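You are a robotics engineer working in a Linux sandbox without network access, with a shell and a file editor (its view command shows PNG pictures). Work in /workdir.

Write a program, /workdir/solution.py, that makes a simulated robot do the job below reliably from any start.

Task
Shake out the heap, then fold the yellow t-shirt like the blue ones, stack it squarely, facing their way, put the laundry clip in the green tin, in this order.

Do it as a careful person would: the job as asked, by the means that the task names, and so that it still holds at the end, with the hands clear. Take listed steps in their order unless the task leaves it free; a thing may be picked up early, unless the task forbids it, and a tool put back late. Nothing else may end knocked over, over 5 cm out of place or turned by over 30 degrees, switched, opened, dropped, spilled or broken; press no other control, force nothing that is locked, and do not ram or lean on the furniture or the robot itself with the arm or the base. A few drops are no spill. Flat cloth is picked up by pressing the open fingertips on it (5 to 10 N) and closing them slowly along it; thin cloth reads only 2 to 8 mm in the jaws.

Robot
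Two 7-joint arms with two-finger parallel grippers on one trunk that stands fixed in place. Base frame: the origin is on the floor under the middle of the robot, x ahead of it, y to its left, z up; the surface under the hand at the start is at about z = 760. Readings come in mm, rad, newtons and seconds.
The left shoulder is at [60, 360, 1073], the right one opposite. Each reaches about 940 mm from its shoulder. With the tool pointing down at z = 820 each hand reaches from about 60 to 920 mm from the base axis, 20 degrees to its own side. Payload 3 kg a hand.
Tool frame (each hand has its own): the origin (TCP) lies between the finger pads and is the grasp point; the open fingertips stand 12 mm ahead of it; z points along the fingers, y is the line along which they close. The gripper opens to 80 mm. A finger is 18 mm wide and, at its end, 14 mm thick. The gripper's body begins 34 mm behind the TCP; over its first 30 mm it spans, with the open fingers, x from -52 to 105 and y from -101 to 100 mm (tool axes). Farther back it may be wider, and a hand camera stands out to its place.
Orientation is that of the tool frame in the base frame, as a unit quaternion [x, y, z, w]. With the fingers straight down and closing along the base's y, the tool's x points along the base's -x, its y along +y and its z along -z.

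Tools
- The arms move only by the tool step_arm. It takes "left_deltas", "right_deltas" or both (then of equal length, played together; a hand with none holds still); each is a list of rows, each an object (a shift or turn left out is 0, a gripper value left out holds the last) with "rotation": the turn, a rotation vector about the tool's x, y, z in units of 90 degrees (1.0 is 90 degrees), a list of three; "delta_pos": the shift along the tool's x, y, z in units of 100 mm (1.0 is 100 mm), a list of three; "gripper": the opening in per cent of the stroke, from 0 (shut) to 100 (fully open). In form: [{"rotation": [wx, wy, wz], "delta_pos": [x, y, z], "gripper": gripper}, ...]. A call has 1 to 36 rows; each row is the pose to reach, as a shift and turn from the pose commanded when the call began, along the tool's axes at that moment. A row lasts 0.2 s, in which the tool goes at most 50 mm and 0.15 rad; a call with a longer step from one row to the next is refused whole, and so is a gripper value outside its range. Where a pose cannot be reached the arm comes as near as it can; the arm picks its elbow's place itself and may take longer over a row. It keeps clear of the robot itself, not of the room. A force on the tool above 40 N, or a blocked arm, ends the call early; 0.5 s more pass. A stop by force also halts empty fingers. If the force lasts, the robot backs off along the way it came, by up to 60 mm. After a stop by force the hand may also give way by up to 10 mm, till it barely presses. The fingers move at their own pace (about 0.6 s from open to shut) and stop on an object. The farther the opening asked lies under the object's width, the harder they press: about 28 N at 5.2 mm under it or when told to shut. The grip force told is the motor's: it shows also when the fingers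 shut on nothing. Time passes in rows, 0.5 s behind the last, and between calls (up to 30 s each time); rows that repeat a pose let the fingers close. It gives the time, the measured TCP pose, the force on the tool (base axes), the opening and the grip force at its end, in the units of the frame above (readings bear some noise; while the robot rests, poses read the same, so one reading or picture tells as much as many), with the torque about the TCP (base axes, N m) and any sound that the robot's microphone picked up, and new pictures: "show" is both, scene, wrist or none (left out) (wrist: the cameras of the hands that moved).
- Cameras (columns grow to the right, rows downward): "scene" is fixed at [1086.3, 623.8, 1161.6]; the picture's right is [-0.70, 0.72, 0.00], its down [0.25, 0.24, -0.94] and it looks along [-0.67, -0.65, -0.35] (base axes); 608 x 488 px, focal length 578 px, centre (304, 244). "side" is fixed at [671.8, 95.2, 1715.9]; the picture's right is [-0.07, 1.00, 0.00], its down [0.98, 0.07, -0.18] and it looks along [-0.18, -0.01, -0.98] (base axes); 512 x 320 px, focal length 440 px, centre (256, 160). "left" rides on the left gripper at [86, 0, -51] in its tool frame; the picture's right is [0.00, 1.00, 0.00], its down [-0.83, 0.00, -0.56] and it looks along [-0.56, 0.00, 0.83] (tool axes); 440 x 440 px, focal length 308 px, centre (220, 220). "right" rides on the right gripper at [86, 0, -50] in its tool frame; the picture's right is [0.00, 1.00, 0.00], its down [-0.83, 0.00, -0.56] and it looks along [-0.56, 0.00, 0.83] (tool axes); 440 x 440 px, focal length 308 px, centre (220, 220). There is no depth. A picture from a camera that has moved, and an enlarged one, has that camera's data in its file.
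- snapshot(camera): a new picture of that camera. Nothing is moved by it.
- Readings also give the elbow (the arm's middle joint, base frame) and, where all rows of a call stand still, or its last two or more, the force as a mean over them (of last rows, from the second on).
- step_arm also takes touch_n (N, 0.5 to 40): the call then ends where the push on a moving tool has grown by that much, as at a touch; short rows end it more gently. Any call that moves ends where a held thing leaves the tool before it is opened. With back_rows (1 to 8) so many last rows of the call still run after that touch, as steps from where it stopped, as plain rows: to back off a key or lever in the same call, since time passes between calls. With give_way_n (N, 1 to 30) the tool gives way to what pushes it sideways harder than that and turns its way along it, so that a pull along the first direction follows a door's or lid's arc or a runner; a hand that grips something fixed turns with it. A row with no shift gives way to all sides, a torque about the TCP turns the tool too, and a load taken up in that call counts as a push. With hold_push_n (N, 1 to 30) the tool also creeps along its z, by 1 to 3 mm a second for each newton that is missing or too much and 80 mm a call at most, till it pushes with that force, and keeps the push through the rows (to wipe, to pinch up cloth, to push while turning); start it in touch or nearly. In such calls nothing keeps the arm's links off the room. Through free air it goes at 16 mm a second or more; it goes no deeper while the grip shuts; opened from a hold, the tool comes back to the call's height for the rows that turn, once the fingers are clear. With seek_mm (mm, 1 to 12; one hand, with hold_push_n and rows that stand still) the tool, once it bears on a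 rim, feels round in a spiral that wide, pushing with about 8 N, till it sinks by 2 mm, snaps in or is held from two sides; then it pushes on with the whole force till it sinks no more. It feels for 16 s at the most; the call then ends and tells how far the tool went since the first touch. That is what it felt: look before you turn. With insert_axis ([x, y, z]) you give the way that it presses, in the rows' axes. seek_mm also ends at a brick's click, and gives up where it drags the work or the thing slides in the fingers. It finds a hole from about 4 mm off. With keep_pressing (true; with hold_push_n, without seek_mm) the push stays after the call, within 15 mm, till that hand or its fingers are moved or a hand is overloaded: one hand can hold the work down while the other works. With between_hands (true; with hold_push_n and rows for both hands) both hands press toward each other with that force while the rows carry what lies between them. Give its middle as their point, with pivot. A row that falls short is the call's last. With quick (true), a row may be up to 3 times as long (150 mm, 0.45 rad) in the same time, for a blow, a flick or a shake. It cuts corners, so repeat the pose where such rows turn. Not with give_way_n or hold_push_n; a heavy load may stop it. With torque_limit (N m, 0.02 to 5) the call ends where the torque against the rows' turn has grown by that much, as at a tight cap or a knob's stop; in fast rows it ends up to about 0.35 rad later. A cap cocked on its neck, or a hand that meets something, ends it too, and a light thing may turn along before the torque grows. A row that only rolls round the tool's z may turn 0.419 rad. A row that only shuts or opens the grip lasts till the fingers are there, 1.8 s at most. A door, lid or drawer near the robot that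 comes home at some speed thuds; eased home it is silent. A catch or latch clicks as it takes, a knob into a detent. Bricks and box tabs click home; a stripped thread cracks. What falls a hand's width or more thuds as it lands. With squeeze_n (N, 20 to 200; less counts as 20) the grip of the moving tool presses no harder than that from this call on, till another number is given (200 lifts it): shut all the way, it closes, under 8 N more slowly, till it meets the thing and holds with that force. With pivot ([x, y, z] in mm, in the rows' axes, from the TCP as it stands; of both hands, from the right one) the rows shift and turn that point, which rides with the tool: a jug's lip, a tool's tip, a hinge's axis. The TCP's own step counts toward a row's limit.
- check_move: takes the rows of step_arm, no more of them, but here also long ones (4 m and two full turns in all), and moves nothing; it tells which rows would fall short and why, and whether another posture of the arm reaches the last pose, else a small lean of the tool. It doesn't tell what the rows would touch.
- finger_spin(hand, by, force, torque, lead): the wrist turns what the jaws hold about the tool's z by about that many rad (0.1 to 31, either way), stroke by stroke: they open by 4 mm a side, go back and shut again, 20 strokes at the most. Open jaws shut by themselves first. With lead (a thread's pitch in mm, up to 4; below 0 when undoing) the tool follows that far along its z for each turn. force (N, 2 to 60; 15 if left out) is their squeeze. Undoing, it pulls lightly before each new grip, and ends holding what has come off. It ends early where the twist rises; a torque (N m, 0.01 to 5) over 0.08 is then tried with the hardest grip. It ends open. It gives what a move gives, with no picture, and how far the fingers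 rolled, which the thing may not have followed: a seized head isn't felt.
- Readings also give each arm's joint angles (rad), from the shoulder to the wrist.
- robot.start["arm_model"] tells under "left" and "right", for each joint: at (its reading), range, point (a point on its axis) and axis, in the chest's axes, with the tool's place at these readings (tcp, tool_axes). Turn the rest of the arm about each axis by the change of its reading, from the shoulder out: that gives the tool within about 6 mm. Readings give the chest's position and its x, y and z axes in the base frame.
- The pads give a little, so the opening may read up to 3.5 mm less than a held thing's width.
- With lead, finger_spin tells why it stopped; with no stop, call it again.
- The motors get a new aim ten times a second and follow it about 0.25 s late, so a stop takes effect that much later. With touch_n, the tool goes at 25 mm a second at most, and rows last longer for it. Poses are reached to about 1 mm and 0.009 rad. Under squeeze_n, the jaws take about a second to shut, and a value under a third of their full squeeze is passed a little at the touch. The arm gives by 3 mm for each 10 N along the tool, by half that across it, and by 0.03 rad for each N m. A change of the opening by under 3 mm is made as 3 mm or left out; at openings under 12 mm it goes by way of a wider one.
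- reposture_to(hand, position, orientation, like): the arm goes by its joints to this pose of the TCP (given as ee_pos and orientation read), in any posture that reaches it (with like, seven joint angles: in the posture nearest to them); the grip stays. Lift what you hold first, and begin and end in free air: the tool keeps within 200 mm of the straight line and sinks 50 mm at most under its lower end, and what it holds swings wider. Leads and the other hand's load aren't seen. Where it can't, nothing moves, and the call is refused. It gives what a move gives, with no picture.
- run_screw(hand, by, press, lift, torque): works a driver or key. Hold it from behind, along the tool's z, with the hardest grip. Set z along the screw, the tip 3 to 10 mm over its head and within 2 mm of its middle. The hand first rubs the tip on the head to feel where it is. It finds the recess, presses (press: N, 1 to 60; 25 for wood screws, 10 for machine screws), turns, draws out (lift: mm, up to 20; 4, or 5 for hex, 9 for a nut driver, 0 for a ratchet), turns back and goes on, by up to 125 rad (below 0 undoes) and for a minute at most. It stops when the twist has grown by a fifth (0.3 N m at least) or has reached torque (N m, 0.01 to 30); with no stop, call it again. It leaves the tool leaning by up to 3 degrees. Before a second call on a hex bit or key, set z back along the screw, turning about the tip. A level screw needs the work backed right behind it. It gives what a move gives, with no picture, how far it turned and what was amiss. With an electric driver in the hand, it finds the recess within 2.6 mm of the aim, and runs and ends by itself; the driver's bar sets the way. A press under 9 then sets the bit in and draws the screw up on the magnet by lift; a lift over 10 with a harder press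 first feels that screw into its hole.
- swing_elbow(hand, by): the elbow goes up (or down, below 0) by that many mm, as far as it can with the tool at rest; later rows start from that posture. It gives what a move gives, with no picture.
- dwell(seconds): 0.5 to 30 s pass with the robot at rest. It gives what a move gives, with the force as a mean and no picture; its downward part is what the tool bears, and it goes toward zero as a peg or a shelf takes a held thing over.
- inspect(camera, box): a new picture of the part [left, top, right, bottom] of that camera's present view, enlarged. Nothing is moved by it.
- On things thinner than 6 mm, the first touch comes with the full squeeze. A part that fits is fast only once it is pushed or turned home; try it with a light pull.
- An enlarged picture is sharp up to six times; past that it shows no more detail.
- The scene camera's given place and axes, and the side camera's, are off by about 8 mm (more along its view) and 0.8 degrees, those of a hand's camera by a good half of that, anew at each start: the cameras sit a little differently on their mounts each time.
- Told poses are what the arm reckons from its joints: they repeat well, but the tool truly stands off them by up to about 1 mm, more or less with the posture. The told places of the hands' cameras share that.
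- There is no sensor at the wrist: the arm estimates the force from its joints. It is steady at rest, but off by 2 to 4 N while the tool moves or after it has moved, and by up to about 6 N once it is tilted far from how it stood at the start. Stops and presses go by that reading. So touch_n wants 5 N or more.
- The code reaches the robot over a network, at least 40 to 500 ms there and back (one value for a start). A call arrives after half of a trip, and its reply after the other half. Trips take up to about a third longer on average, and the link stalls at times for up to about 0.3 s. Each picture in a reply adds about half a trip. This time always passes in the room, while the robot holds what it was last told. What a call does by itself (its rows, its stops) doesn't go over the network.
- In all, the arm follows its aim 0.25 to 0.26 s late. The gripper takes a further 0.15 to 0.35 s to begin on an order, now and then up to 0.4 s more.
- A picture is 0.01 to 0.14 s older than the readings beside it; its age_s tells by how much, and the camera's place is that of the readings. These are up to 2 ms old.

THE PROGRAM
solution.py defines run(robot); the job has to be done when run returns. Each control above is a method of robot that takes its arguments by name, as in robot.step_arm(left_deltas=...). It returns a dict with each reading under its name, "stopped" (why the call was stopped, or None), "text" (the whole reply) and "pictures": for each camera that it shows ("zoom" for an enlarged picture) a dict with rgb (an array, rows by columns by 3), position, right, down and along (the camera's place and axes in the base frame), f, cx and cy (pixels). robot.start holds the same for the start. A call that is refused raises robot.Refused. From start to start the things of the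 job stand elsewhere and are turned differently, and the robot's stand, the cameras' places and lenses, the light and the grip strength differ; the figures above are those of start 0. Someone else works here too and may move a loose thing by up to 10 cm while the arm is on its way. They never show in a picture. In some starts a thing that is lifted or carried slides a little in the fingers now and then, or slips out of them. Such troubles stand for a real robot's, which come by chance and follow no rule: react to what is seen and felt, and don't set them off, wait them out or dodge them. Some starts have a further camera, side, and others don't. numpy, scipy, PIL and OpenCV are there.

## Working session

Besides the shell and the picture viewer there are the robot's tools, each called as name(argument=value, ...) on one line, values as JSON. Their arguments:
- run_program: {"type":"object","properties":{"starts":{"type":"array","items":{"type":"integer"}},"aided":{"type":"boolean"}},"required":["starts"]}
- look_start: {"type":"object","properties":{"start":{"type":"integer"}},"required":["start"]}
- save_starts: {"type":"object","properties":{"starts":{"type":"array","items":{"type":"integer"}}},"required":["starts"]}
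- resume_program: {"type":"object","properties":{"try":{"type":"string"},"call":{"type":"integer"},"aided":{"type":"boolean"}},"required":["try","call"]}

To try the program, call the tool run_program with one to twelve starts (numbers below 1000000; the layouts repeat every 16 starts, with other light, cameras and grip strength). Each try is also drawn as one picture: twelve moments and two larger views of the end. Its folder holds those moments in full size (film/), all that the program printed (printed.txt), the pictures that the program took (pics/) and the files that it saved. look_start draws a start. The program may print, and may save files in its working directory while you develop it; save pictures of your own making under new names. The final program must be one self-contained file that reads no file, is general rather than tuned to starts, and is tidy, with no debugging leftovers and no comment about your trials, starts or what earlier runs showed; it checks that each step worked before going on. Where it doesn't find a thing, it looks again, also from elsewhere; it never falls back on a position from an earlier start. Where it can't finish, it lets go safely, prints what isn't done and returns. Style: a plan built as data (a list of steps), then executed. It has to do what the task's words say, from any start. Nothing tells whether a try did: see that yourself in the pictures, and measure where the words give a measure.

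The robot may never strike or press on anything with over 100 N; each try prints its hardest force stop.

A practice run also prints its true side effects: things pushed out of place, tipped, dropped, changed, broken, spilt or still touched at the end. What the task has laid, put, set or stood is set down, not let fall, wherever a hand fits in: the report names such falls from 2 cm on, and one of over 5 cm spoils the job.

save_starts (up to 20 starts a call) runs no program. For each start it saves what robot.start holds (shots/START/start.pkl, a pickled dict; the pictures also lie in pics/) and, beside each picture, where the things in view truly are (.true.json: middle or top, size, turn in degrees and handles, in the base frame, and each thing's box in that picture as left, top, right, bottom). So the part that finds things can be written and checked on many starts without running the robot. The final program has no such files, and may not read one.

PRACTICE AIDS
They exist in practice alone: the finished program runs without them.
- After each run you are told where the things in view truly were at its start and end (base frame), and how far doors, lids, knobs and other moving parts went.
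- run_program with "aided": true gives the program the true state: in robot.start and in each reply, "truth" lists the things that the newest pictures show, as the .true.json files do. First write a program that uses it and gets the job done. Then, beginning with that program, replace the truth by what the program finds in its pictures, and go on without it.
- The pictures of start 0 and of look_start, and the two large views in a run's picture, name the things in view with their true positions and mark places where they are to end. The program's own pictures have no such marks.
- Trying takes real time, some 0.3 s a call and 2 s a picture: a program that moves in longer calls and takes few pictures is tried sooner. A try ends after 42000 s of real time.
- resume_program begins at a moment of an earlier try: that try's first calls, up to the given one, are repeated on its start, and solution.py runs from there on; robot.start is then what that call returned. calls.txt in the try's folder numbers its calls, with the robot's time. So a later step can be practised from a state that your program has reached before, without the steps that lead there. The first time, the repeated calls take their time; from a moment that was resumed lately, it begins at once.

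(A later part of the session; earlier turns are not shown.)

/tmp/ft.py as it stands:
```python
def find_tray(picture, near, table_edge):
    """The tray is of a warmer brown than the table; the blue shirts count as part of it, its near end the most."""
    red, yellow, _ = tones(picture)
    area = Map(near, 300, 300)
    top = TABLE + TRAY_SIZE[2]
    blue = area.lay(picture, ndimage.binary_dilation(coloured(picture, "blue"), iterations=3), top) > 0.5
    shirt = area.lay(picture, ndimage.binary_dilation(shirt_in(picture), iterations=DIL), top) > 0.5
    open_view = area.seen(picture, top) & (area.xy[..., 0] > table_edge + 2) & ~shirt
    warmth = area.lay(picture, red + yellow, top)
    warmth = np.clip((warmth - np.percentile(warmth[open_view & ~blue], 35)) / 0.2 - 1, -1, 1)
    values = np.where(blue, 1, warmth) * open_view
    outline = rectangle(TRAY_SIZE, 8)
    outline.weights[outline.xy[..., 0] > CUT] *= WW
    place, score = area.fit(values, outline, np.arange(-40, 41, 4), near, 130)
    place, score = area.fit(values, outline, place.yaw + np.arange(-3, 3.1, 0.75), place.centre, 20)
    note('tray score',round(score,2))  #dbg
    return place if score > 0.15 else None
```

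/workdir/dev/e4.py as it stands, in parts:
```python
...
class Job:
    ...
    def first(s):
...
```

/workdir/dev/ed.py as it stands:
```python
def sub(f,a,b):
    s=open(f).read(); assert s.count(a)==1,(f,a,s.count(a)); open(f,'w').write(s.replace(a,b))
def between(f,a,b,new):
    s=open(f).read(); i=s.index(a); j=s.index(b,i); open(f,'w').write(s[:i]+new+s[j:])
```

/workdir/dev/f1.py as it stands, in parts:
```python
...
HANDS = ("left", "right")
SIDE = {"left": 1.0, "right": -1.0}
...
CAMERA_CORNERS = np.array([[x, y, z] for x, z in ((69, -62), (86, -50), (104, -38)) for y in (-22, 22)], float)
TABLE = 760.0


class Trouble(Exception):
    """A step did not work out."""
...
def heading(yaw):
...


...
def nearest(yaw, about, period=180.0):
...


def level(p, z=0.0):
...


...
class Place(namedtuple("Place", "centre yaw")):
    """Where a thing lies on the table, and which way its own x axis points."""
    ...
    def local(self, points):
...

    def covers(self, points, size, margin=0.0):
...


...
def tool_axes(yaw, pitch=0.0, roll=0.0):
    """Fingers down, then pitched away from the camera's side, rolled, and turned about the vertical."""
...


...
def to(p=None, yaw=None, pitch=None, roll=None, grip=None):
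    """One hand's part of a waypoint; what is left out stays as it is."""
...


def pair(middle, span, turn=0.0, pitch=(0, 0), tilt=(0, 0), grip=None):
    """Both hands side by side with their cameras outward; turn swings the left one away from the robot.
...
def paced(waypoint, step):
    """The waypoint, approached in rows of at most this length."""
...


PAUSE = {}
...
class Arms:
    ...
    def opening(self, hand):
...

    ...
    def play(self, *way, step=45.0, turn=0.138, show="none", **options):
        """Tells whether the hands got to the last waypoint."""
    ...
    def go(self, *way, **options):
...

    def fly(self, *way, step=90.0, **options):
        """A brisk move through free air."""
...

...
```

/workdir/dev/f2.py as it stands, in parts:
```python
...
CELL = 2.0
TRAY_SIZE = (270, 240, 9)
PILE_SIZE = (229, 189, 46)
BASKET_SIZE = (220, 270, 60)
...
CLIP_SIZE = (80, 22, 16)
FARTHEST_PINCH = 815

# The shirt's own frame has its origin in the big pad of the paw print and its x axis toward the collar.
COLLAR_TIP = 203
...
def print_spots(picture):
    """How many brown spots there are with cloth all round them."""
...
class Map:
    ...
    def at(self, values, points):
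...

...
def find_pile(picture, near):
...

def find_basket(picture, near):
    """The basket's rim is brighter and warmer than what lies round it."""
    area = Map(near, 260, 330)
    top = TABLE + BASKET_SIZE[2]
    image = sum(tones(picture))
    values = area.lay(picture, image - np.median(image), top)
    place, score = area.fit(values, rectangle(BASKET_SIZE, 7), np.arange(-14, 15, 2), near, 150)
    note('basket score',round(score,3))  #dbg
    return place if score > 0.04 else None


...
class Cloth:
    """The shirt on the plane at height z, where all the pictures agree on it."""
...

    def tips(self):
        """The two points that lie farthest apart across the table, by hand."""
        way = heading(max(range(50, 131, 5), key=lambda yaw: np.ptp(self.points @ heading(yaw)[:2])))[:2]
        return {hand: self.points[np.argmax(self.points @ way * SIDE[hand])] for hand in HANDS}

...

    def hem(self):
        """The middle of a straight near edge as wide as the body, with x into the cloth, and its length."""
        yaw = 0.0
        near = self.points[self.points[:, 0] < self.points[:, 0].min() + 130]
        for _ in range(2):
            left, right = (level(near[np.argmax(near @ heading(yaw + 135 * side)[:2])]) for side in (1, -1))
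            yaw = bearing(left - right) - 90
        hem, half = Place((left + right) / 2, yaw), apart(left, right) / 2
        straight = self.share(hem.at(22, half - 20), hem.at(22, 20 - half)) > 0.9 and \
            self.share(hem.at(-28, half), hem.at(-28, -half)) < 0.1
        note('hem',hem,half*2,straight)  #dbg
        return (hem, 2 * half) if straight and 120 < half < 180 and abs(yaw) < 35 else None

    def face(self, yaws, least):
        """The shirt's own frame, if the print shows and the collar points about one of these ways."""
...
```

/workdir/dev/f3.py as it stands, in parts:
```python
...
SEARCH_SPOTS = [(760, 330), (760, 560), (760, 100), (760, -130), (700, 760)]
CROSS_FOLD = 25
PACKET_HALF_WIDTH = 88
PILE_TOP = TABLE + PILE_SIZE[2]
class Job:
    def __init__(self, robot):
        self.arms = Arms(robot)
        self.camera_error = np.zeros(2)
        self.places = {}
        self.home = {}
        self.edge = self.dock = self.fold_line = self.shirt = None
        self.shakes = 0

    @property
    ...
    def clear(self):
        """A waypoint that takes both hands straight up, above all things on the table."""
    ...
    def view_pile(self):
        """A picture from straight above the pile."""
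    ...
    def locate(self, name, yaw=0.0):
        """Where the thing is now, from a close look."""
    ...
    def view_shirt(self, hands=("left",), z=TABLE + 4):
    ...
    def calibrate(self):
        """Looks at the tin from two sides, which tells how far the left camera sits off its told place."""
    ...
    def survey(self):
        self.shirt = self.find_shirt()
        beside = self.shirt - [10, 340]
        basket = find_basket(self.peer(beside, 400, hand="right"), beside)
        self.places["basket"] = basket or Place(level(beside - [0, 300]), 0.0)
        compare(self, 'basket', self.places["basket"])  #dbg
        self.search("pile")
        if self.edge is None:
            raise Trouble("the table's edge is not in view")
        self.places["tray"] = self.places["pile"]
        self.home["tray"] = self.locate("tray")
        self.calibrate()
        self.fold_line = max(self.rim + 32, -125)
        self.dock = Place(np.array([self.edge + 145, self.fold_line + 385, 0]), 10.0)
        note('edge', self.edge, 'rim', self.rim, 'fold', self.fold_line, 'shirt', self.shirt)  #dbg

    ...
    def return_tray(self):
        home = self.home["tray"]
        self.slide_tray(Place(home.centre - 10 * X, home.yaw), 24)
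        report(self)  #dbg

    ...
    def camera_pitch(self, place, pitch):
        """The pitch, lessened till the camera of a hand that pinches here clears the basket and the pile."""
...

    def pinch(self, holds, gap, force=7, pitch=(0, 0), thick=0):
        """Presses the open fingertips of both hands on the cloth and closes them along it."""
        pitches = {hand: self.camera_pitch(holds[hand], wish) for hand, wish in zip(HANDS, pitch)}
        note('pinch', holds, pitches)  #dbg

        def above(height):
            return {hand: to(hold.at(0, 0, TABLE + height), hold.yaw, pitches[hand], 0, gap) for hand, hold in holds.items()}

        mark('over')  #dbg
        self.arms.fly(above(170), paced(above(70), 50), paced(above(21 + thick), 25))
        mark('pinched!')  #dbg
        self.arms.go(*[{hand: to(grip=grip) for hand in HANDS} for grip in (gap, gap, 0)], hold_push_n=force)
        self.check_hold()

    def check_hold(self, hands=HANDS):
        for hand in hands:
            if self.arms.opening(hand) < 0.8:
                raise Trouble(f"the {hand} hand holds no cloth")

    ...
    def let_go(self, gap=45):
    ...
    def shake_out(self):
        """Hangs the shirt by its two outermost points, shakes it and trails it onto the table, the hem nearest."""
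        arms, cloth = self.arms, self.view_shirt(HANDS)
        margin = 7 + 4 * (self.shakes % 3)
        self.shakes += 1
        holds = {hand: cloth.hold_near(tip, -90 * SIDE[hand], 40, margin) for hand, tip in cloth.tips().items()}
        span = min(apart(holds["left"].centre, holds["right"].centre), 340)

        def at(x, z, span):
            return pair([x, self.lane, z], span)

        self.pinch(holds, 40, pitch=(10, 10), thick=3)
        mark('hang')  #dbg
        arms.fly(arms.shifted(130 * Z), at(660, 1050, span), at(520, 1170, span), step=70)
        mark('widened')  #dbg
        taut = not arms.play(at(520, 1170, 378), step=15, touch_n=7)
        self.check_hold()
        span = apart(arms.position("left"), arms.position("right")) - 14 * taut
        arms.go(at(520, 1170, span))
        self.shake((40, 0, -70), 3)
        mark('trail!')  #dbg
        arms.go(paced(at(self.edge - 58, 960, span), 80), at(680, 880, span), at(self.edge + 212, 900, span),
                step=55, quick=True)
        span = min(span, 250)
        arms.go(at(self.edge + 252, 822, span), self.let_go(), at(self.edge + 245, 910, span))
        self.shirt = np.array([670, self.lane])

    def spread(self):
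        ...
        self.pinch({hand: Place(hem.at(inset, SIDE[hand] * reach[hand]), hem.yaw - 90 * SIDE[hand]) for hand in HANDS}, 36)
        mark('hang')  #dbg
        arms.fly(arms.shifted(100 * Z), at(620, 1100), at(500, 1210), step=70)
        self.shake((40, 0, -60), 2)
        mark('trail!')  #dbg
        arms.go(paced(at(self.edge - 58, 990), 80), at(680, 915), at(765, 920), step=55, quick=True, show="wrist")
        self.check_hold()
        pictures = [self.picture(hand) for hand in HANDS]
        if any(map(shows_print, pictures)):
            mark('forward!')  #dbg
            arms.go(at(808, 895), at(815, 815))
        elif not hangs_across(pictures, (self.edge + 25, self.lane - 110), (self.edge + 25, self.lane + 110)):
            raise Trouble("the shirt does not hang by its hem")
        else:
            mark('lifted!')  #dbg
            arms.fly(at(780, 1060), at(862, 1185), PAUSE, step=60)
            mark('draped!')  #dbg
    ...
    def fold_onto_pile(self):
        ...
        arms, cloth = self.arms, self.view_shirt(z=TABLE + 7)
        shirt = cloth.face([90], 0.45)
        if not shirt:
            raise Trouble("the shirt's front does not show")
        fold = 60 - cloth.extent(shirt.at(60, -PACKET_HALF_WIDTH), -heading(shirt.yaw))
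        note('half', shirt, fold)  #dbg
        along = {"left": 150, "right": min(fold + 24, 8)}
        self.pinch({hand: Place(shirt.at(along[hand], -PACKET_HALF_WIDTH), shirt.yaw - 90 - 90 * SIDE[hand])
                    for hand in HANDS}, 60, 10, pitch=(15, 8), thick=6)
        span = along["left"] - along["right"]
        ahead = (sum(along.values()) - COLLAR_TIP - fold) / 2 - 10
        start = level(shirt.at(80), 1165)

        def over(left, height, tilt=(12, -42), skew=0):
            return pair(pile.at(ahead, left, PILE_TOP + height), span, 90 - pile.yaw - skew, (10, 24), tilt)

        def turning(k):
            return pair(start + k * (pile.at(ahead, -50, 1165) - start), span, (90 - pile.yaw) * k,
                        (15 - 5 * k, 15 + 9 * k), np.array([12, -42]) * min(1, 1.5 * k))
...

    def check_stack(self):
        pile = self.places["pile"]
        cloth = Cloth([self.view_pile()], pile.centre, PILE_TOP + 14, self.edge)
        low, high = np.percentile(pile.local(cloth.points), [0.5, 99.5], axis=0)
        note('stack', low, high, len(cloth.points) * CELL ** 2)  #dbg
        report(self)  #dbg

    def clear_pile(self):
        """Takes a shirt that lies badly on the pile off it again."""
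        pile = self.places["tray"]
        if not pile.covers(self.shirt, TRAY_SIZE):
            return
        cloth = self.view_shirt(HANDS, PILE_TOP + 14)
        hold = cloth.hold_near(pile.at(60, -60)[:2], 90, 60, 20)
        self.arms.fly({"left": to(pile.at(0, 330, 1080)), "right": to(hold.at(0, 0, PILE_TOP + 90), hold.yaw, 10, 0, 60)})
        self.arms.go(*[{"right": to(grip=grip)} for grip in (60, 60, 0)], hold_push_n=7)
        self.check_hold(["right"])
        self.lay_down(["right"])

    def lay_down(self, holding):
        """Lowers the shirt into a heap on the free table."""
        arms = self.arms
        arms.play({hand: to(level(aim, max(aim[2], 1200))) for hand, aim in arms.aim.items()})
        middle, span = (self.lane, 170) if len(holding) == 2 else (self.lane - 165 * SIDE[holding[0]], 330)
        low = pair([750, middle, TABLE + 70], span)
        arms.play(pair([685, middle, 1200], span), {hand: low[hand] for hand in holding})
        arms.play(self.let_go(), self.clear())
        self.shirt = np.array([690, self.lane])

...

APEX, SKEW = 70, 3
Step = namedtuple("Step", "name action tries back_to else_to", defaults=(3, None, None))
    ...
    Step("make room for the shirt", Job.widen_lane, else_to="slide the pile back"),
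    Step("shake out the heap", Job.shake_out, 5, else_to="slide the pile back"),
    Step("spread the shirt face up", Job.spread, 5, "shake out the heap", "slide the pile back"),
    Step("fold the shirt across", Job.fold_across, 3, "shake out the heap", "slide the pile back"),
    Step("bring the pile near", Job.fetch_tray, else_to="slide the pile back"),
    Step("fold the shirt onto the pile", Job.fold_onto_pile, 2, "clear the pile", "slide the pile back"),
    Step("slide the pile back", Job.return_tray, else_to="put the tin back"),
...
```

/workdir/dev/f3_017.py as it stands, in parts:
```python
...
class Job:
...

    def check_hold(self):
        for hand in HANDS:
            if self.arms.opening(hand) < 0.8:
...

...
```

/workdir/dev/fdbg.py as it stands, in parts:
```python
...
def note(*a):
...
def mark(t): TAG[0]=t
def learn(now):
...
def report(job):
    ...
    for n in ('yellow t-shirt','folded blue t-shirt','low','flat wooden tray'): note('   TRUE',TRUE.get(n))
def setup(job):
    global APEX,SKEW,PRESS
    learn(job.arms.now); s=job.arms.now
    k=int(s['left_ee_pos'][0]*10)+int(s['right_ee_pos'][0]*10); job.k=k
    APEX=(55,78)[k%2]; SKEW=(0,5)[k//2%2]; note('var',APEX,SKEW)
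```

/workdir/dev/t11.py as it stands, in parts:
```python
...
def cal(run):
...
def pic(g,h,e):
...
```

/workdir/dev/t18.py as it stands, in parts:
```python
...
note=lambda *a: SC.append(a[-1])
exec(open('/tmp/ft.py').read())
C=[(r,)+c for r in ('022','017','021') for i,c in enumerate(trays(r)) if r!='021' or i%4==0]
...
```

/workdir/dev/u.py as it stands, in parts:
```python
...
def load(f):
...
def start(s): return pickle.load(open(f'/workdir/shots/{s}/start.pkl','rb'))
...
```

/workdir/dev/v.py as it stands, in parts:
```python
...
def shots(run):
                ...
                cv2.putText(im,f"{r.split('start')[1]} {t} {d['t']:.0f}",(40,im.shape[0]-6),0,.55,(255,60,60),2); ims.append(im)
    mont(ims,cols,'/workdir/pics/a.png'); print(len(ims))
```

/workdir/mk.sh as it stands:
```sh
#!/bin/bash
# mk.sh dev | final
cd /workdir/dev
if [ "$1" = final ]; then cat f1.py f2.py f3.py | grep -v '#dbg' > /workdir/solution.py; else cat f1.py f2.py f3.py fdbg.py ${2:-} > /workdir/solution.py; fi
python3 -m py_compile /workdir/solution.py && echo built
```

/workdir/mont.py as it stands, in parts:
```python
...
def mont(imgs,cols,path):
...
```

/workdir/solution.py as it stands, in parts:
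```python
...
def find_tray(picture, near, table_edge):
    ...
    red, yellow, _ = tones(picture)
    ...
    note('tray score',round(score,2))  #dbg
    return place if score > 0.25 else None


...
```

```bash
cd /workdir/dev; cat > t19.py <<'E'
from v import *
ims=[]
for s,t,h in [(7,96.0,'right'),(0,128.8,'left'),(3,66.3,'right'),(5,84.2,'right'),(2,113.9,'left'),(3,75.9,'right'),(1,131.5,'right'),(0,None,'right')]:
    for d,g in shots(f'/workdir/runs/022_start{s}'):
        if d['tag']=='pinched' and (abs(d['t']-t)<.2 if t else 160<d['t']<175):
            im=np.clip(load(g[h])['rgb']*1.3,0,255).astype(np.uint8); im=cv2.resize(im,(330,330)); cv2.putText(im,f"{s} {d['t']} {h}",(5,20),0,.6,(255,255,255),2); ims.append(im)
mont(ims,4,'/workdir/pics/a.png')
E
python3 t19.py; for s in 0 1 2 3 4 5 6 7 8 9 11 15; do grep -E '^(over|pinched) ' ../runs/022_start$s/log.txt | sed -E 's/[][,]/ /g; s/t=//' | awk -v s=$s '$1=="over"&&$2!="clip"&&$2!="FAIL"{t=$2; zl=$7; zr=$16} $1=="pinched"{printf "%s:%.1fs L%d>%d(%.1f) R%d>%d(%.1f) | ", s,$2-t,zl,$7,$8,zr,$16,$17}'; echo; done | sed 's/ | $//' | cut -c1-420
```

```text
0:6.1s L785>779(7.0) R40>3(-1.0) | 0:2.7s L781>775(3.6) R36>3(-1.0) | 0:2.4s L781>775(0.0) R35>3(1.0) | 0:6.1s L785>777(6.2) R40>6(-2.0) | 0:6.1s L781>775(6.7) R35>0(-1.0) | 0:6.1s L784>777(3.1) R40>6(1.0) | 0:2.5s L783>776(5.3) R40>7(1.0) | 0:6.1s L786>784(6.2) R39>6(0.0) | 0:6.1s L784>778(4.8) R40>4(0.0)
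1:6.1s L783>779(6.6) R40>4(-1.0) | 1:1.6s L781>776(2.7) R35>3(-1.0) | 1:6.1s L783>777(3.6) R40>4(-1.0) | 1:6.1s L784>775(3.7) R39>0(0.0) | 1:6.1s L784>775(3.9) R40>0(-2.0)
2:3.2s L785>777(4.6) R40>6(2.0) | 2:2.0s L781>775(3.8) R35>3(1.0) | 2:6.2s L782>775(8.5) R36>5(2.0) | 2:6.3s L784>780(7.3) R40>6(2.0) | 2:6.3s L785>779(7.3) R40>4(1.0) | 2:3.4s L784>779(8.1) R39>4(1.0) | 2:6.2s L786>783(8.5) R39>6(1.0) | 2:3.6s L784>777(3.8) R40>5(1.0)
3:2.7s L783>776(5.2) R40>6(0.0) | 3:2.5s L781>775(3.8) R36>0(-3.0) | 3:2.9s L784>781(3.6) R40>0(-1.0) | 3:3.1s L784>779(4.0) R40>0(-1.0) | 3:2.9s L784>780(4.0) R40>0(-2.0) | 3:6.1s L784>779(6.4) R40>0(-2.0) | 3:3.0s L784>779(3.0) R40>0(-2.0)
4:6.4s L784>777(2.7) R40>4(1.0) | 4:2.8s L782>775(3.4) R36>3(1.0) | 4:3.2s L780>775(3.4) R36>3(0.0) | 4:6.1s L787>778(6.5) R59>6(1.0)
5:6.1s L784>779(7.0) R40>5(2.0) | 5:2.3s L780>775(4.1) R36>0(2.0) | 5:6.0s L784>776(4.4) R40>4(1.0) | 5:2.7s L784>776(3.7) R39>0(1.0) | 5:2.7s L785>776(3.7) R40>2(2.0) | 5:6.0s L783>777(0.0) R40>4(2.0) | 5:3.3s L785>775(5.2) R40>3(-2.0) | 5:3.4s L784>782(4.8) R40>4(2.0)
6:5.9s L784>778(4.3) R39>4(-2.0) | 6:6.0s L781>776(7.3) R36>4(0.0) | 6:2.7s L782>774(3.6) R36>2(-2.0) | 6:6.0s L788>778(6.3) R60>6(-2.0)
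7:3.4s L784>777(4.0) R39>5(1.0) | 7:2.5s L780>775(3.3) R36>3(0.0) | 7:6.1s L782>775(3.3) R36>0(0.0) | 7:2.8s L784>777(4.3) R39>5(1.0) | 7:2.0s L784>776(3.0) R39>3(3.0) | 7:2.6s L781>775(2.3) R36>3(1.0) | 7:2.6s L782>775(3.0) R36>2(1.0) | 7:6.1s L788>779(6.3) R59>6(-2.0)
8:3.3s L783>777(4.0) R40>7(-1.0) | 8:2.2s L781>775(0.0) R35>3(-1.0) | 8:2.7s L783>780(8.3) R39>3(-1.0) | 8:1.8s L785>780(7.8) R39>4(3.0) | 8:6.2s L787>785(3.8) R40>6(0.0) | 8:2.8s L784>777(4.2) R40>0(0.0) | 8:2.4s L784>779(7.3) R40>2(-1.0) | 8:3.0s L783>784(2.2) R35>3(-1.0) | 8:3.0s L782>775(3.4) R36>3(0.0) | 8:6.2s L786>779(7.4) R60>6(0.0)
9:6.2s L784>777(4.6) R40>6(-3.0) | 9:2.6s L781>775(3.4) R36>3(1.0) | 9:3.4s L781>775(2.1) R35>3(-2.0) | 9:6.1s L787>778(7.4) R60>4(-1.0)
11:6.1s L784>778(3.7) R40>6(3.0) | 11:1.9s L780>775(0.0) R36>2(0.0) | 11:1.8s L784>779(4.7) R40>1(1.0) | 11:6.1s L784>779(4.3) R40>0(0.0) | 11:2.0s L784>778(3.1) R39>2(0.0) | 11:2.4s L784>776(0.0) R40>2(2.0) | 11:2.8s L783>776(2.8) R40>4(2.0)
15:3.4s L784>779(5.2) R40>4(0.0) | 15:6.1s L780>775(3.1) R35>6(1.0) | 15:2.6s L782>774(3.4) R35>3(0.0) | 15:6.1s L787>778(7.3) R60>7(0.0)
```

View /workdir/pics/a.png

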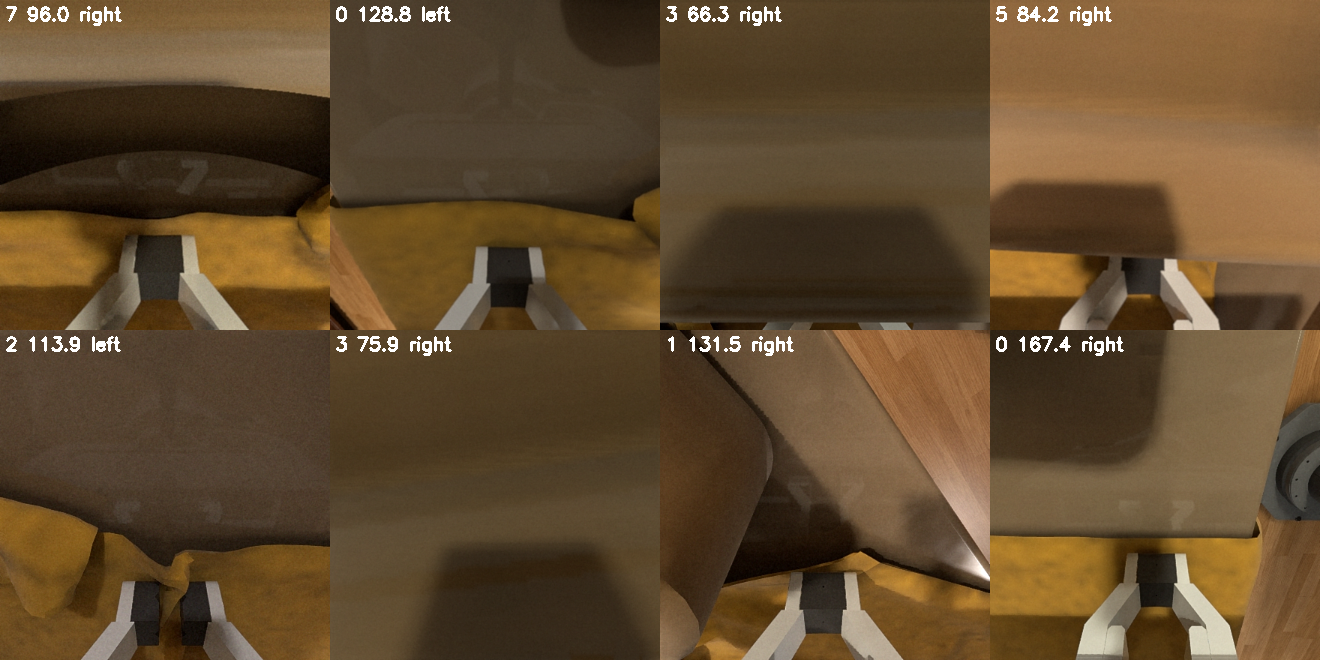

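```bash
cd /workdir/dev; cp f3.py f3_022.py; python3 - <<'E'
from ed import *
t=open('/tmp/ft.py').read().replace('DIL','6').replace('CUT','-50').replace('WW','0.3').replace('score > 0.15','score > 0.25')
between('f2.py','def find_tray','def find_basket',t)
sub('f2.py','FARTHEST_PINCH = 815\n','')
between('f2.py','    def tips(self):','    def hem(self):','''    def outer_tips(self):
        """The two points that lie farthest apart across the table, the left one first."""
        way = heading(max(range(50, 131, 5), key=lambda yaw: np.ptp(self.points @ heading(yaw)[:2])))[:2]
        return [self.points[np.argmax(self.points @ way * SIDE[hand])] for hand in HANDS]

    def tail_and_end(self):
        """The nearest point and the one farthest from it, the left one first.

        A shirt that was trailed by a sleeve and a corner of its hem has its two sleeves there.
        """
        tail = self.points[np.argmin(self.points[:, 0])]
        end = self.points[np.argmax(np.linalg.norm(self.points - tail, axis=1))]
        return sorted([tail, end], key=lambda p: -p[1]) if abs(tail[1] - end[1]) > 160 else self.outer_tips()

    def hold_near(self, tip, yaw, gap, margin, hand_fits):
        """The place nearest to a tip, turned by about this yaw, where both fingers land well on the cloth."""
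        inside = ndimage.distance_transform_edt(self.mask & self.on_table) * CELL
        spots = self.map.xy[inside > 0]
        best = (np.inf, None)
        for turn in range(-40, 41, 10) if len(spots) else ():
            finger = heading(yaw + turn + 90)[:2] * (gap / 2 + 7)
            room = np.minimum(self.map.at(inside, spots + finger), self.map.at(inside, spots - finger))
            cost = np.linalg.norm(spots - tip, axis=1) + 6 * np.maximum(0, margin - room) + 0.15 * abs(turn)
            on_table = self.map.at(self.on_table, spots + finger) & self.map.at(self.on_table, spots - finger)
            cost[~(on_table & hand_fits(spots, yaw + turn))] = np.inf
            if cost.min() < best[0]:
                best = (cost.min(), Place(level(spots[np.argmin(cost)]), yaw + turn))
        if best[1] is None:
            raise Trouble("the shirt is out of reach")
        return best[1]

''')
sub('f1.py','TABLE = 760.0\n','''BODY_OUTLINE = np.array([[x, y] for x in (-34, 34) for y in (-101, -50, 0, 50, 101)], float)
TABLE = 760.0
''')
sub('f3.py','CROSS_FOLD = 25\n','FARTHEST_PINCH = 800\nCROSS_FOLD = 25\n')
sub('f3.py','''        self.places["tray"] = self.places["pile"]
        self.home["tray"] = self.locate("tray")
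        self.calibrate()
''','''        self.calibrate()
        self.places["tray"] = self.places["pile"]
        self.home["tray"] = self.locate("tray")
''')
sub('f3.py','home.centre - 10 * X','home.centre - 6 * X')
between('f3.py','    def pinch(self','    def check_hold','''    def hand_fits(self, spots, yaw):
        """Whether a hand that pinches at these spots keeps off the basket and the things at the back of the table."""
        outline = spots[..., None, :2] + BODY_OUTLINE @ np.array([heading(yaw), heading(yaw + 90)])[:, :2]
        return ~self.places["basket"].covers(outline, BASKET_SIZE, 6).any(-1) & (spots[..., 0] < FARTHEST_PINCH)

    def pinch(self, holds, gap, force=7, pitch=(0, 0), feel=4, floor=TABLE):
        """Presses the open fingertips on the cloth, feeling the last of the way, and closes them along it.

        A hand that gets nothing tries again, wider and harder.
        """
        if max(hold.centre[0] for hold in holds.values()) > FARTHEST_PINCH + 15:
            raise Trouble("the shirt is out of reach")
        pitches = {hand: self.camera_pitch(hold, wish) for (hand, hold), wish in zip(holds.items(), pitch)}
        note('pinch', holds, pitches)  #dbg

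        def short_by(distance):
            return {hand: to(hold.at(0, 0, floor + 15) - distance * tool_axes(hold.yaw, pitches[hand])[:, 2],
                             hold.yaw, pitches[hand], 0, gap) for hand, hold in holds.items()}

        mark('over')  #dbg
        self.arms.fly(short_by(155), paced(short_by(feel + 50), 50), paced(short_by(feel), 25))
        for _ in range(3):
            mark('pinched!')  #dbg
            grips = [gap] * (5 + feel // 3) + [0]
            self.arms.go(*[{hand: to(grip=grip) for hand in holds} for grip in grips], hold_push_n=force)
            holds = {hand: hold for hand, hold in holds.items() if self.arms.opening(hand) < 1.5}
            if not holds:
                return
            note('TROUBLE again', list(holds))  #dbg
            gap, force = gap + 6, force + 2
            self.arms.go(short_by(feel + 8), PAUSE, PAUSE, short_by(feel))
        raise Trouble("the fingers get no cloth")

''')
sub('f3.py','''    def check_hold(self, hands=HANDS):
        for hand in hands:''','''    def check_hold(self):
        for hand in HANDS:''')
sub('f3.py','''        """Hangs the shirt by its two outermost points, shakes it and trails it onto the table, the hem nearest."""
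        arms, cloth = self.arms, self.view_shirt(HANDS)
        margin = 7 + 4 * (self.shakes % 3)
        self.shakes += 1
        holds = {hand: cloth.hold_near(tip, -90 * SIDE[hand], 40, margin) for hand, tip in cloth.tips().items()}
''','''        """Hangs the shirt by two of its tips, shakes it and trails it onto the table, the hem nearest."""
        arms, cloth = self.arms, self.view_shirt(HANDS)
        tips = cloth.outer_tips() if self.heaped else cloth.tail_and_end()
        margin = 7 + 2 * (self.shakes % 3)
        self.shakes += 1
        holds = {hand: cloth.hold_near(tip, -90 * SIDE[hand], 40, margin, self.hand_fits) for hand, tip in zip(HANDS, tips)}
''')
sub('f3.py','''        self.shakes = 0
''','''        self.heaped = True
        self.shakes = 0
''')
sub('f3.py','pitch=(10, 10), thick=3)','pitch=(10, 10), feel=28)')
sub('f3.py','''at(self.edge + 245, 910, span))
        self.shirt = np.array([670, self.lane])''','''at(self.edge + 245, 910, span))
        self.shirt, self.heaped = np.array([670, self.lane]), False''')
sub('f3.py','''        arms.play(self.let_go(), self.clear())
        self.shirt = np.array([690, self.lane])''','''        arms.play(self.let_go(), self.clear())
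        self.shirt, self.heaped = np.array([690, self.lane]), True''')
sub('f3.py','any(map(shows_print, pictures))','sum(map(print_spots, pictures)) >= 3')
sub('f3.py','pitch=(15, 8), thick=6)','pitch=(15, 8), feel=10)')
sub('f3.py',' - COLLAR_TIP - fold) / 2 - 10',' - COLLAR_TIP - fold) / 2')
sub('f3.py','''skew=0):
            return pair(pile.at(ahead, left,''','''skew=0):
            return pair(pile.at(ahead + DRIFT * (left + 10 if skew else 88) / 150, left,''')
sub('f3.py','APEX, SKEW = 70, 3','APEX, SKEW, DRIFT = 78, 3, 0')
between('f3.py','    def check_stack','    def lay_down','''    def check_stack(self):
        pile, picture = self.places["pile"], self.view_pile()
        cloth = Cloth([picture], pile.centre, PILE_TOP + 18, self.edge)
        low, high = np.percentile(pile.local(cloth.points), [0.5, 99.5], axis=0)
        note('stack', low, high, len(cloth.points) * CELL ** 2, print_spots(picture))  #dbg
        report(self)  #dbg
        if np.abs(np.array([-low, high]) - np.array(PILE_SIZE[:2]) / 2).max() > 26 or print_spots(picture) < 2:
            raise Trouble("the shirt does not lie squarely on the pile")

    def clear_pile(self):
        """Takes a shirt that lies badly on the pile off it again."""
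        pile = self.places["tray"]
        if pile.covers(self.shirt, TRAY_SIZE):
            cloth = self.view_shirt(HANDS, PILE_TOP + 14)
            hold = cloth.hold_near(pile.at(50, -55)[:2], 90, 60, 20, self.hand_fits)
            self.arms.fly({"left": to(pile.at(0, 330, 1080))})
            self.pinch({"right": hold}, 60, pitch=[10], feel=45, floor=PILE_TOP)
            self.lay_down(["right"])

''')
sub('f3.py','Job.shake_out, 5,','Job.shake_out, 7,')
sub('f3.py','Job.spread, 5,','Job.spread, 10,')
sub('f3.py','Job.fold_across, 3,','Job.fold_across, 4,')
sub('f3.py','Job.fold_onto_pile, 2,','Job.fold_onto_pile, 3,')
between('fdbg.py','def setup(job):',"note('var'",'''def setup(job):
    global APEX,SKEW,DRIFT
    learn(job.arms.now); s=job.arms.now
    k=int(s['left_ee_pos'][0]*10)+int(s['right_ee_pos'][0]*10); job.k=k
    DRIFT=(0,14)[k%2]; ''')
sub('fdbg.py',"note('var',APEX,SKEW)","note('var',DRIFT,SKEW,k)")
E
python3 - <<'E'
import pickle,glob
print([(n,int(s['left_ee_pos'][0]*10)+int(s['right_ee_pos'][0]*10)) for n in range(20) for s in [pickle.load(open(f,'rb')) for f in glob.glob(f'/workdir/shots/{n}/start.pkl')]])
E
cat > t20.py <<'E'
from t11 import *
for r in sorted(glob.glob('/workdir/runs/022_start*')):
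    S=[g for d,g in v.shots(r) if d['tag']=='overlook']
    if len(S)>1: print(r[-7:],print_spots(load(S[-1]['left'])))
E
python3 t20.py; cat fake2.py | head -70
```

```text
[(0, 11069), (1, 11505), (2, 8439), (3, 7490), (4, 9004), (5, 11133), (6, 12925), (7, 9085), (8, 10997), (9, 11703), (10, 8700), (11, 10816), (12, 10060), (13, 7784), (14, 9693), (15, 11427)]
start15 5
_start4 5
_start6 3
_start7 2
_start8 1
_start9 4
# kinematic dry run with drawn pictures and a collision check
import sys,os,numpy as np
from scipy.spatial.transform import Rotation as Rot
from u import *
TR={0:(876,180,14),1:(830,381,2),2:(876,380,-6),3:(886,386,-5),4:(829,436,0),5:(848,374,-2),6:(846,164,-9),8:(843,275,-3),9:(835,218,-3),10:(885,376,0),11:(842,315,5),15:(887,168,8)}
BK={0:-467,1:-263,2:-286,3:-270,4:-227,5:-293,6:-488,8:-345,9:-465,10:-242,11:-382,15:-474}
PTS={'finger':np.array([[x,y,12.] for x in(-9,9) for y in(-1,1)]),'body':np.array([[x,y,-34.] for x in(-25,0,25) for y in np.linspace(-101,101,15)]),'cam':np.array([[x,y,z] for x,z in((69,-62),(86,-50),(104,-38.)) for y in(-22,22)])}
class Fake:
    class Refused(Exception): pass
    def __init__(s,n):
        s.start=start(n); s.st=dict(s.start); s.calls=0; s.n=n; T=things(n); P=G['Place']; s.y0=y0=round(T['yellow t-shirt']['centre'][1]/50)*50
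        s.o={'tin':P(np.array(T['green tin']['centre'][:2]+[0.]),T['green tin']['yaw']),'clip':P(np.array(T['laundry clip']['centre'][:2]+[0.]),T['laundry clip']['yaw']),'tray':P(np.array(TR[n][:2]+(0.,)),TR[n][2]),'basket':P(np.array([686,BK[n],0.]),0),'cup':P(np.array([940,y0-133,0.]),0),'bowl':P(np.array([910,y0-283,0.]),0)}
        s.held=None; s.said=set()
    def hit(s,h,p,R,op):
        for part,Q in PTS.items():
            Q=Q.copy()
            if part=='finger': Q[:,1]*=op/2+14
            Q=p+Q@R.T; o=s.o
            for name,m,top in (('table',Q[:,0]>553,756),('basket',o['basket'].covers(Q,(220,270))&~o['basket'].covers(Q,(196,246)),820),('pile',o['tray'].covers(Q+[5,0,0],(229,189)),806),('tray',o['tray'].covers(Q,(250,240)),768),('tin',o['tin'].covers(Q,(120,80))&(part!='finger'),790),('cup',np.linalg.norm(o['cup'].local(Q),axis=1)<41,812),('bowl',np.linalg.norm(o['bowl'].local(Q),axis=1)<80,802)):
                if (m&(Q[:,2]<top+2)).any() and (STEP[0],h,part,name) not in s.said: s.said.add((STEP[0],h,part,name)); print('  HIT',STEP[0],h,part,name,p.round(),'by %.0f'%(top-Q[m,2].min()))
    def step_arm(s,left_deltas=None,right_deltas=None,quick=False,show='none',hold_push_n=0,**k):
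        s.calls+=1; st=dict(s.st); n=0; P=G['Place']
        if left_deltas and right_deltas: assert len(left_deltas)==len(right_deltas)
        for h,D in (('left',left_deltas),('right',right_deltas)):
            if not D: continue
            assert 1<=len(D)<=36; n=len(D)
            p0=np.array(st[h+'_ee_pos']);R0=Rot.from_quat(st[h+'_orientation']); lp,lr=np.zeros(3),Rot.identity()
            for r in D:
                p=np.array(r['delta_pos'])*100;R=Rot.from_rotvec(np.array(r['rotation'])*np.pi/2)
                assert np.linalg.norm(p-lp)<=(150 if quick else 50),(p,lp); assert (lr.inv()*R).magnitude()<=(.45 if quick else .15)
                lp,lr=p,R; q=p0+R0.apply(p); M=(R0*R).as_matrix()
                if G['stretch'](h,q,M)>716: print('far',s.calls,h,q.round())
                if 'gripper' in r: st[h+'_opening']=max(17 if 'clip' in STEP[0] else 5,r['gripper']*.8)
                yaw=G['bearing'](M[:,1])-90
                if h=='left':
                    on='clip' if 'clip' in STEP[0] and st['left_opening']<20 else 'tray' if STEP[0] in('make room for the shirt','bring the pile near','slide the pile back') and q[2]<781 else None
                    if on and not s.held: s.held=(P(q*[1,1,0],yaw).local(s.o[on].centre),s.o[on].yaw-yaw)
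                    if on: s.o[on]=P(P(q*[1,1,0],yaw).at(*s.held[0]),yaw+s.held[1])
                    else: s.held=None
                    t=s.o['tin']
                    if ('tin back' in STEP[0] or 'for the tray' in STEP[0]) and q[2]<790:
                        l=t.local(q); s.o['tin']=P(t.at(*(l-np.clip(l,[-47,-8],[47,8]))),t.yaw)
                if not s.held: s.hit(h,q-M[:,2]*(-9 if 0 else 0)+(M[:,2]*(q[2]-775) if 0<hold_push_n<11 else 0),M,st[h+'_opening'])
            st[h+'_ee_pos']=list(p0+R0.apply(lp)); st[h+'_orientation']=list((R0*lr).as_quat())
        st['time']+=n*.2+.7; st['pictures']={}; s.st=st
        if show!='none':
            s.render()
            if 'onto' in STEP[0]: cv2.imwrite(f'p{s.calls}.png',st['pictures']['left']['rgb'][...,::-1]); G['note']('   fake tray',s.calls,s.o['tray'])
        return st
    def render(s):
        st=s.st; P=G['Place']; y0=s.y0; J=JOB[0]
        half=[(191,0),(203,50),(160,145),(100,200),(20,160),(-209,158)]; face=True
        if 'spread' in STEP[0]: pl=P(np.array([830,y0-30,0.]),3); half[:3]=[(30,0)]; half[1]=(30,190); face=False
        elif 'across' in STEP[0] and st['time']-STEP[1]<6: pl=P(np.array([690 if s.n%2 else 640,y0-30,0.]),180*(s.n%2)+2)
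        elif 'across' in STEP[0] or 'pile' in STEP[0]: pl=P(np.array([655,J.fold_line+21,0.]),91); half[-1]=(-21,158)
        else: pl=P(np.array([705,y0,0.]),20); half=[(80,0),(60,70),(0,105),(-70,50)]; face=False
        rect=lambda o,a,b,z:[o.at(x*a/2,y*b/2,z) for x,y in((1,1),(1,-1),(-1,-1),(-1,1))]
        polys=[(rect(P(np.array([y,0,0.]),0),60,3000,760),(170,110,62)) for y in(523,463,403)]
        polys+=[(rect(s.o['basket'],220,270,820),(150,112,66)),(rect(s.o['tray'],270,240,767),(110,72,38)),(rect(s.o['tray'],220,180,806),(70,95,112)),(rect(s.o['tin'],120,80,790),(45,62,45)),(rect(s.o['clip'],80,22,776),(130,48,38))]
        polys+=[([pl.at(a,v,763) for a,v in half+[(a,-v) for a,v in half[::-1]]],(150,105,33))]
        if face: polys+=[([pl.at(a+r*np.cos(t),v+r*np.sin(t),763) for t in np.arange(0,6.28,.4)],(80,50,30)) for a,v,r in G['PAW']]
        for h in ('left','right'):
            R=Rot.from_quat(st[h+'_orientation']).as_matrix(); p=np.array(st[h+'_ee_pos'])
            pic={'position':p+R@[90,-6,-49],'right':R[:,1],'down':R@[-.826,0,-.564],'along':R@[-.564,0,.826],'f':308.5,'cx':220.,'cy':220.}
            im=np.full((440,440,3),(110,88,63),np.uint8)
            for Q,c in polys:
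                if ((np.array(Q)-pic['position'])@pic['along']>1).all(): cv2.fillPoly(im,[((proj(pic,Q)-.5)*8).clip(-90000,90000).astype(np.int32)],c,shift=3)
            pic['rgb']=im; pic['position']=p+R@[86,0,-51]; st['pictures'][h]=pic
    def snapshot(s,camera): return s.st
if __name__=='__main__':
```

```bash
cd /workdir/dev; cat > t20.py <<'E'
from t11 import *
N=[]
def note(*a):
    if a[0]=='paw': N.append(a[-1])
for r in sorted(glob.glob('/workdir/runs/022_start*')):
    S=[g for d,g in v.shots(r) if d['tag']=='overlook']
    if len(S)>1:
        e=cal(r); pile=find_pile(pic(S[0],'left',e),(700,280)); p=pic(S[-1],'left',e)
        c=Cloth([p],pile.centre,806+22,553); f=c.face([pile.yaw],0.3)
        print(r[-7:],N[-1],f and (pile.local(f.centre),round(f.yaw-pile.yaw)),np.percentile(pile.local(c.points), [0.5, 99.5], axis=0).round().tolist())
E
sed -i 's/^N=\[\]/N=[]\nexec(open("f1.py").read()+open("f2.py").read())/' t20.py; python3 t20.py
```

```text
start15 0.89 (array([-83.,   3.]), -1) [[-105.0, -92.0], [101.0, 100.0]]
_start4 0.79 (array([-94., -14.]), 5) [[-123.0, -94.0], [94.0, 78.0]]
_start6 0.73 (array([-95., -19.]), 3) [[-115.0, -102.0], [86.0, 85.0]]
_start7 0.6 (array([-86.,  -9.]), 3) [[-120.0, -95.0], [100.0, 96.0]]
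_start8 0.71 (array([-94., -10.]), 1) [[-121.0, -99.0], [94.0, 96.0]]
_start9 0.88 (array([-92., -14.]), 4) [[-124.0, -102.0], [102.0, 94.0]]
```

```bash
cd /workdir/dev; python3 - <<'E'
from ed import *
between('f3.py','    def check_stack','    def clear_pile','''    def check_stack(self):
        """The shirt has to lie on the pile edge to edge, with its front up and its collar over theirs."""
        pile = self.places["pile"]
        cloth = Cloth([self.view_pile()], pile.centre, PILE_TOP + 22, self.edge)
        low, high = np.percentile(pile.local(cloth.points), [0.5, 99.5], axis=0)
        shirt = cloth.face([pile.yaw], 0.4)
        note('stack', low, high, shirt and (pile.local(shirt.at(100)), round(shirt.yaw - pile.yaw)))  #dbg
        report(self)  #dbg
        flush = np.abs(np.array([-low, high]) - np.array(PILE_SIZE[:2]) / 2).max() < 25
        if not (flush and shirt and abs(shirt.yaw - pile.yaw) < 15 and abs(pile.local(shirt.at(100))[1]) < 28):
            raise Trouble("the shirt does not lie squarely on the pile")

''')
E
cat > x3.py <<'E'

INJ={11505:('shake_out',1,'left'),11133:('spread',1,'right'),10997:('fold_onto_pile',2,'left'),10816:('fold_across',2,'right'),8700:('bad',0,'')}
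_ch=Job.check_hold; CNT={}
def check_hold(self):
    f=sys._getframe(1)
    while f.f_code.co_name in('shake',): f=f.f_back
    n=f.f_code.co_name; CNT[n]=CNT.get(n,0)+1; inj=INJ.get(self.k)
    if inj and inj[:2]==(n,CNT[n]):
        note('TROUBLE injected'); self.arms.go({inj[2]:to(grip=30)},PAUSE,PAUSE,PAUSE); self.arms.go({inj[2]:to(grip=0)})
    _ch(self)
Job.check_hold=check_hold
_cs=Job.check_stack
def check_stack(self):
    _cs(self); CNT['cs']=CNT.get('cs',0)+1
    if self.k==8700 and CNT['cs']==1: raise Trouble('injected')
    if self.k in(10060,7784,9693,9085):
        pile=self.places['pile']
        for a,l in ((-88,-45),(-88,40)):
            at=lambda h:{'left':to(pile.at(a,l,PILE_TOP+h),pile.yaw,0,0,30)}
            self.arms.fly(at(130),paced(at(60),30)); self.arms.play(at(25),step=10,touch_n=12); self.arms.go(at(110))
        self.view_pile(); report(self)
Job.check_stack=check_stack
E
cd ..; ./mk.sh dev x3.py; cd dev; python3 fake2.py 0 3 2>&1 | grep -v 'pile back\|pile near' | tail -20; grep -E "TROUBLE|stack" log.txt | tail
```

```text
built
  HIT make room for the shirt left finger pile [744. 196. 789.] by 25
  HIT fold the shirt onto the pile right finger pile [621. 178. 834.] by -1
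  HIT make room for the shirt left finger tray [586. 259. 784.] by -1
  HIT make room for the shirt left body pile [628. 271. 784.] by 2
  HIT put the tin back left finger pile [619. 337. 784.] by 34
  HIT put the clip in the tin left finger pile [624. 306. 783.] by 35
0 calls 242 time 475
  HIT fold the shirt onto the pile right finger pile [626. 210. 834.] by -1
  HIT make room for the shirt left finger pile [581. 287. 788.] by 25
  HIT make room for the shirt left finger tray [587. 288. 784.] by -1
  HIT make room for the shirt left body pile [630. 296. 784.] by 2
  HIT make room for the shirt left cam pile [689. 307. 784.] by 33
  HIT put the tin back left finger pile [638. 504. 784.] by 34
3 calls 292 time 594grep: log.txt: No such file or directory
```

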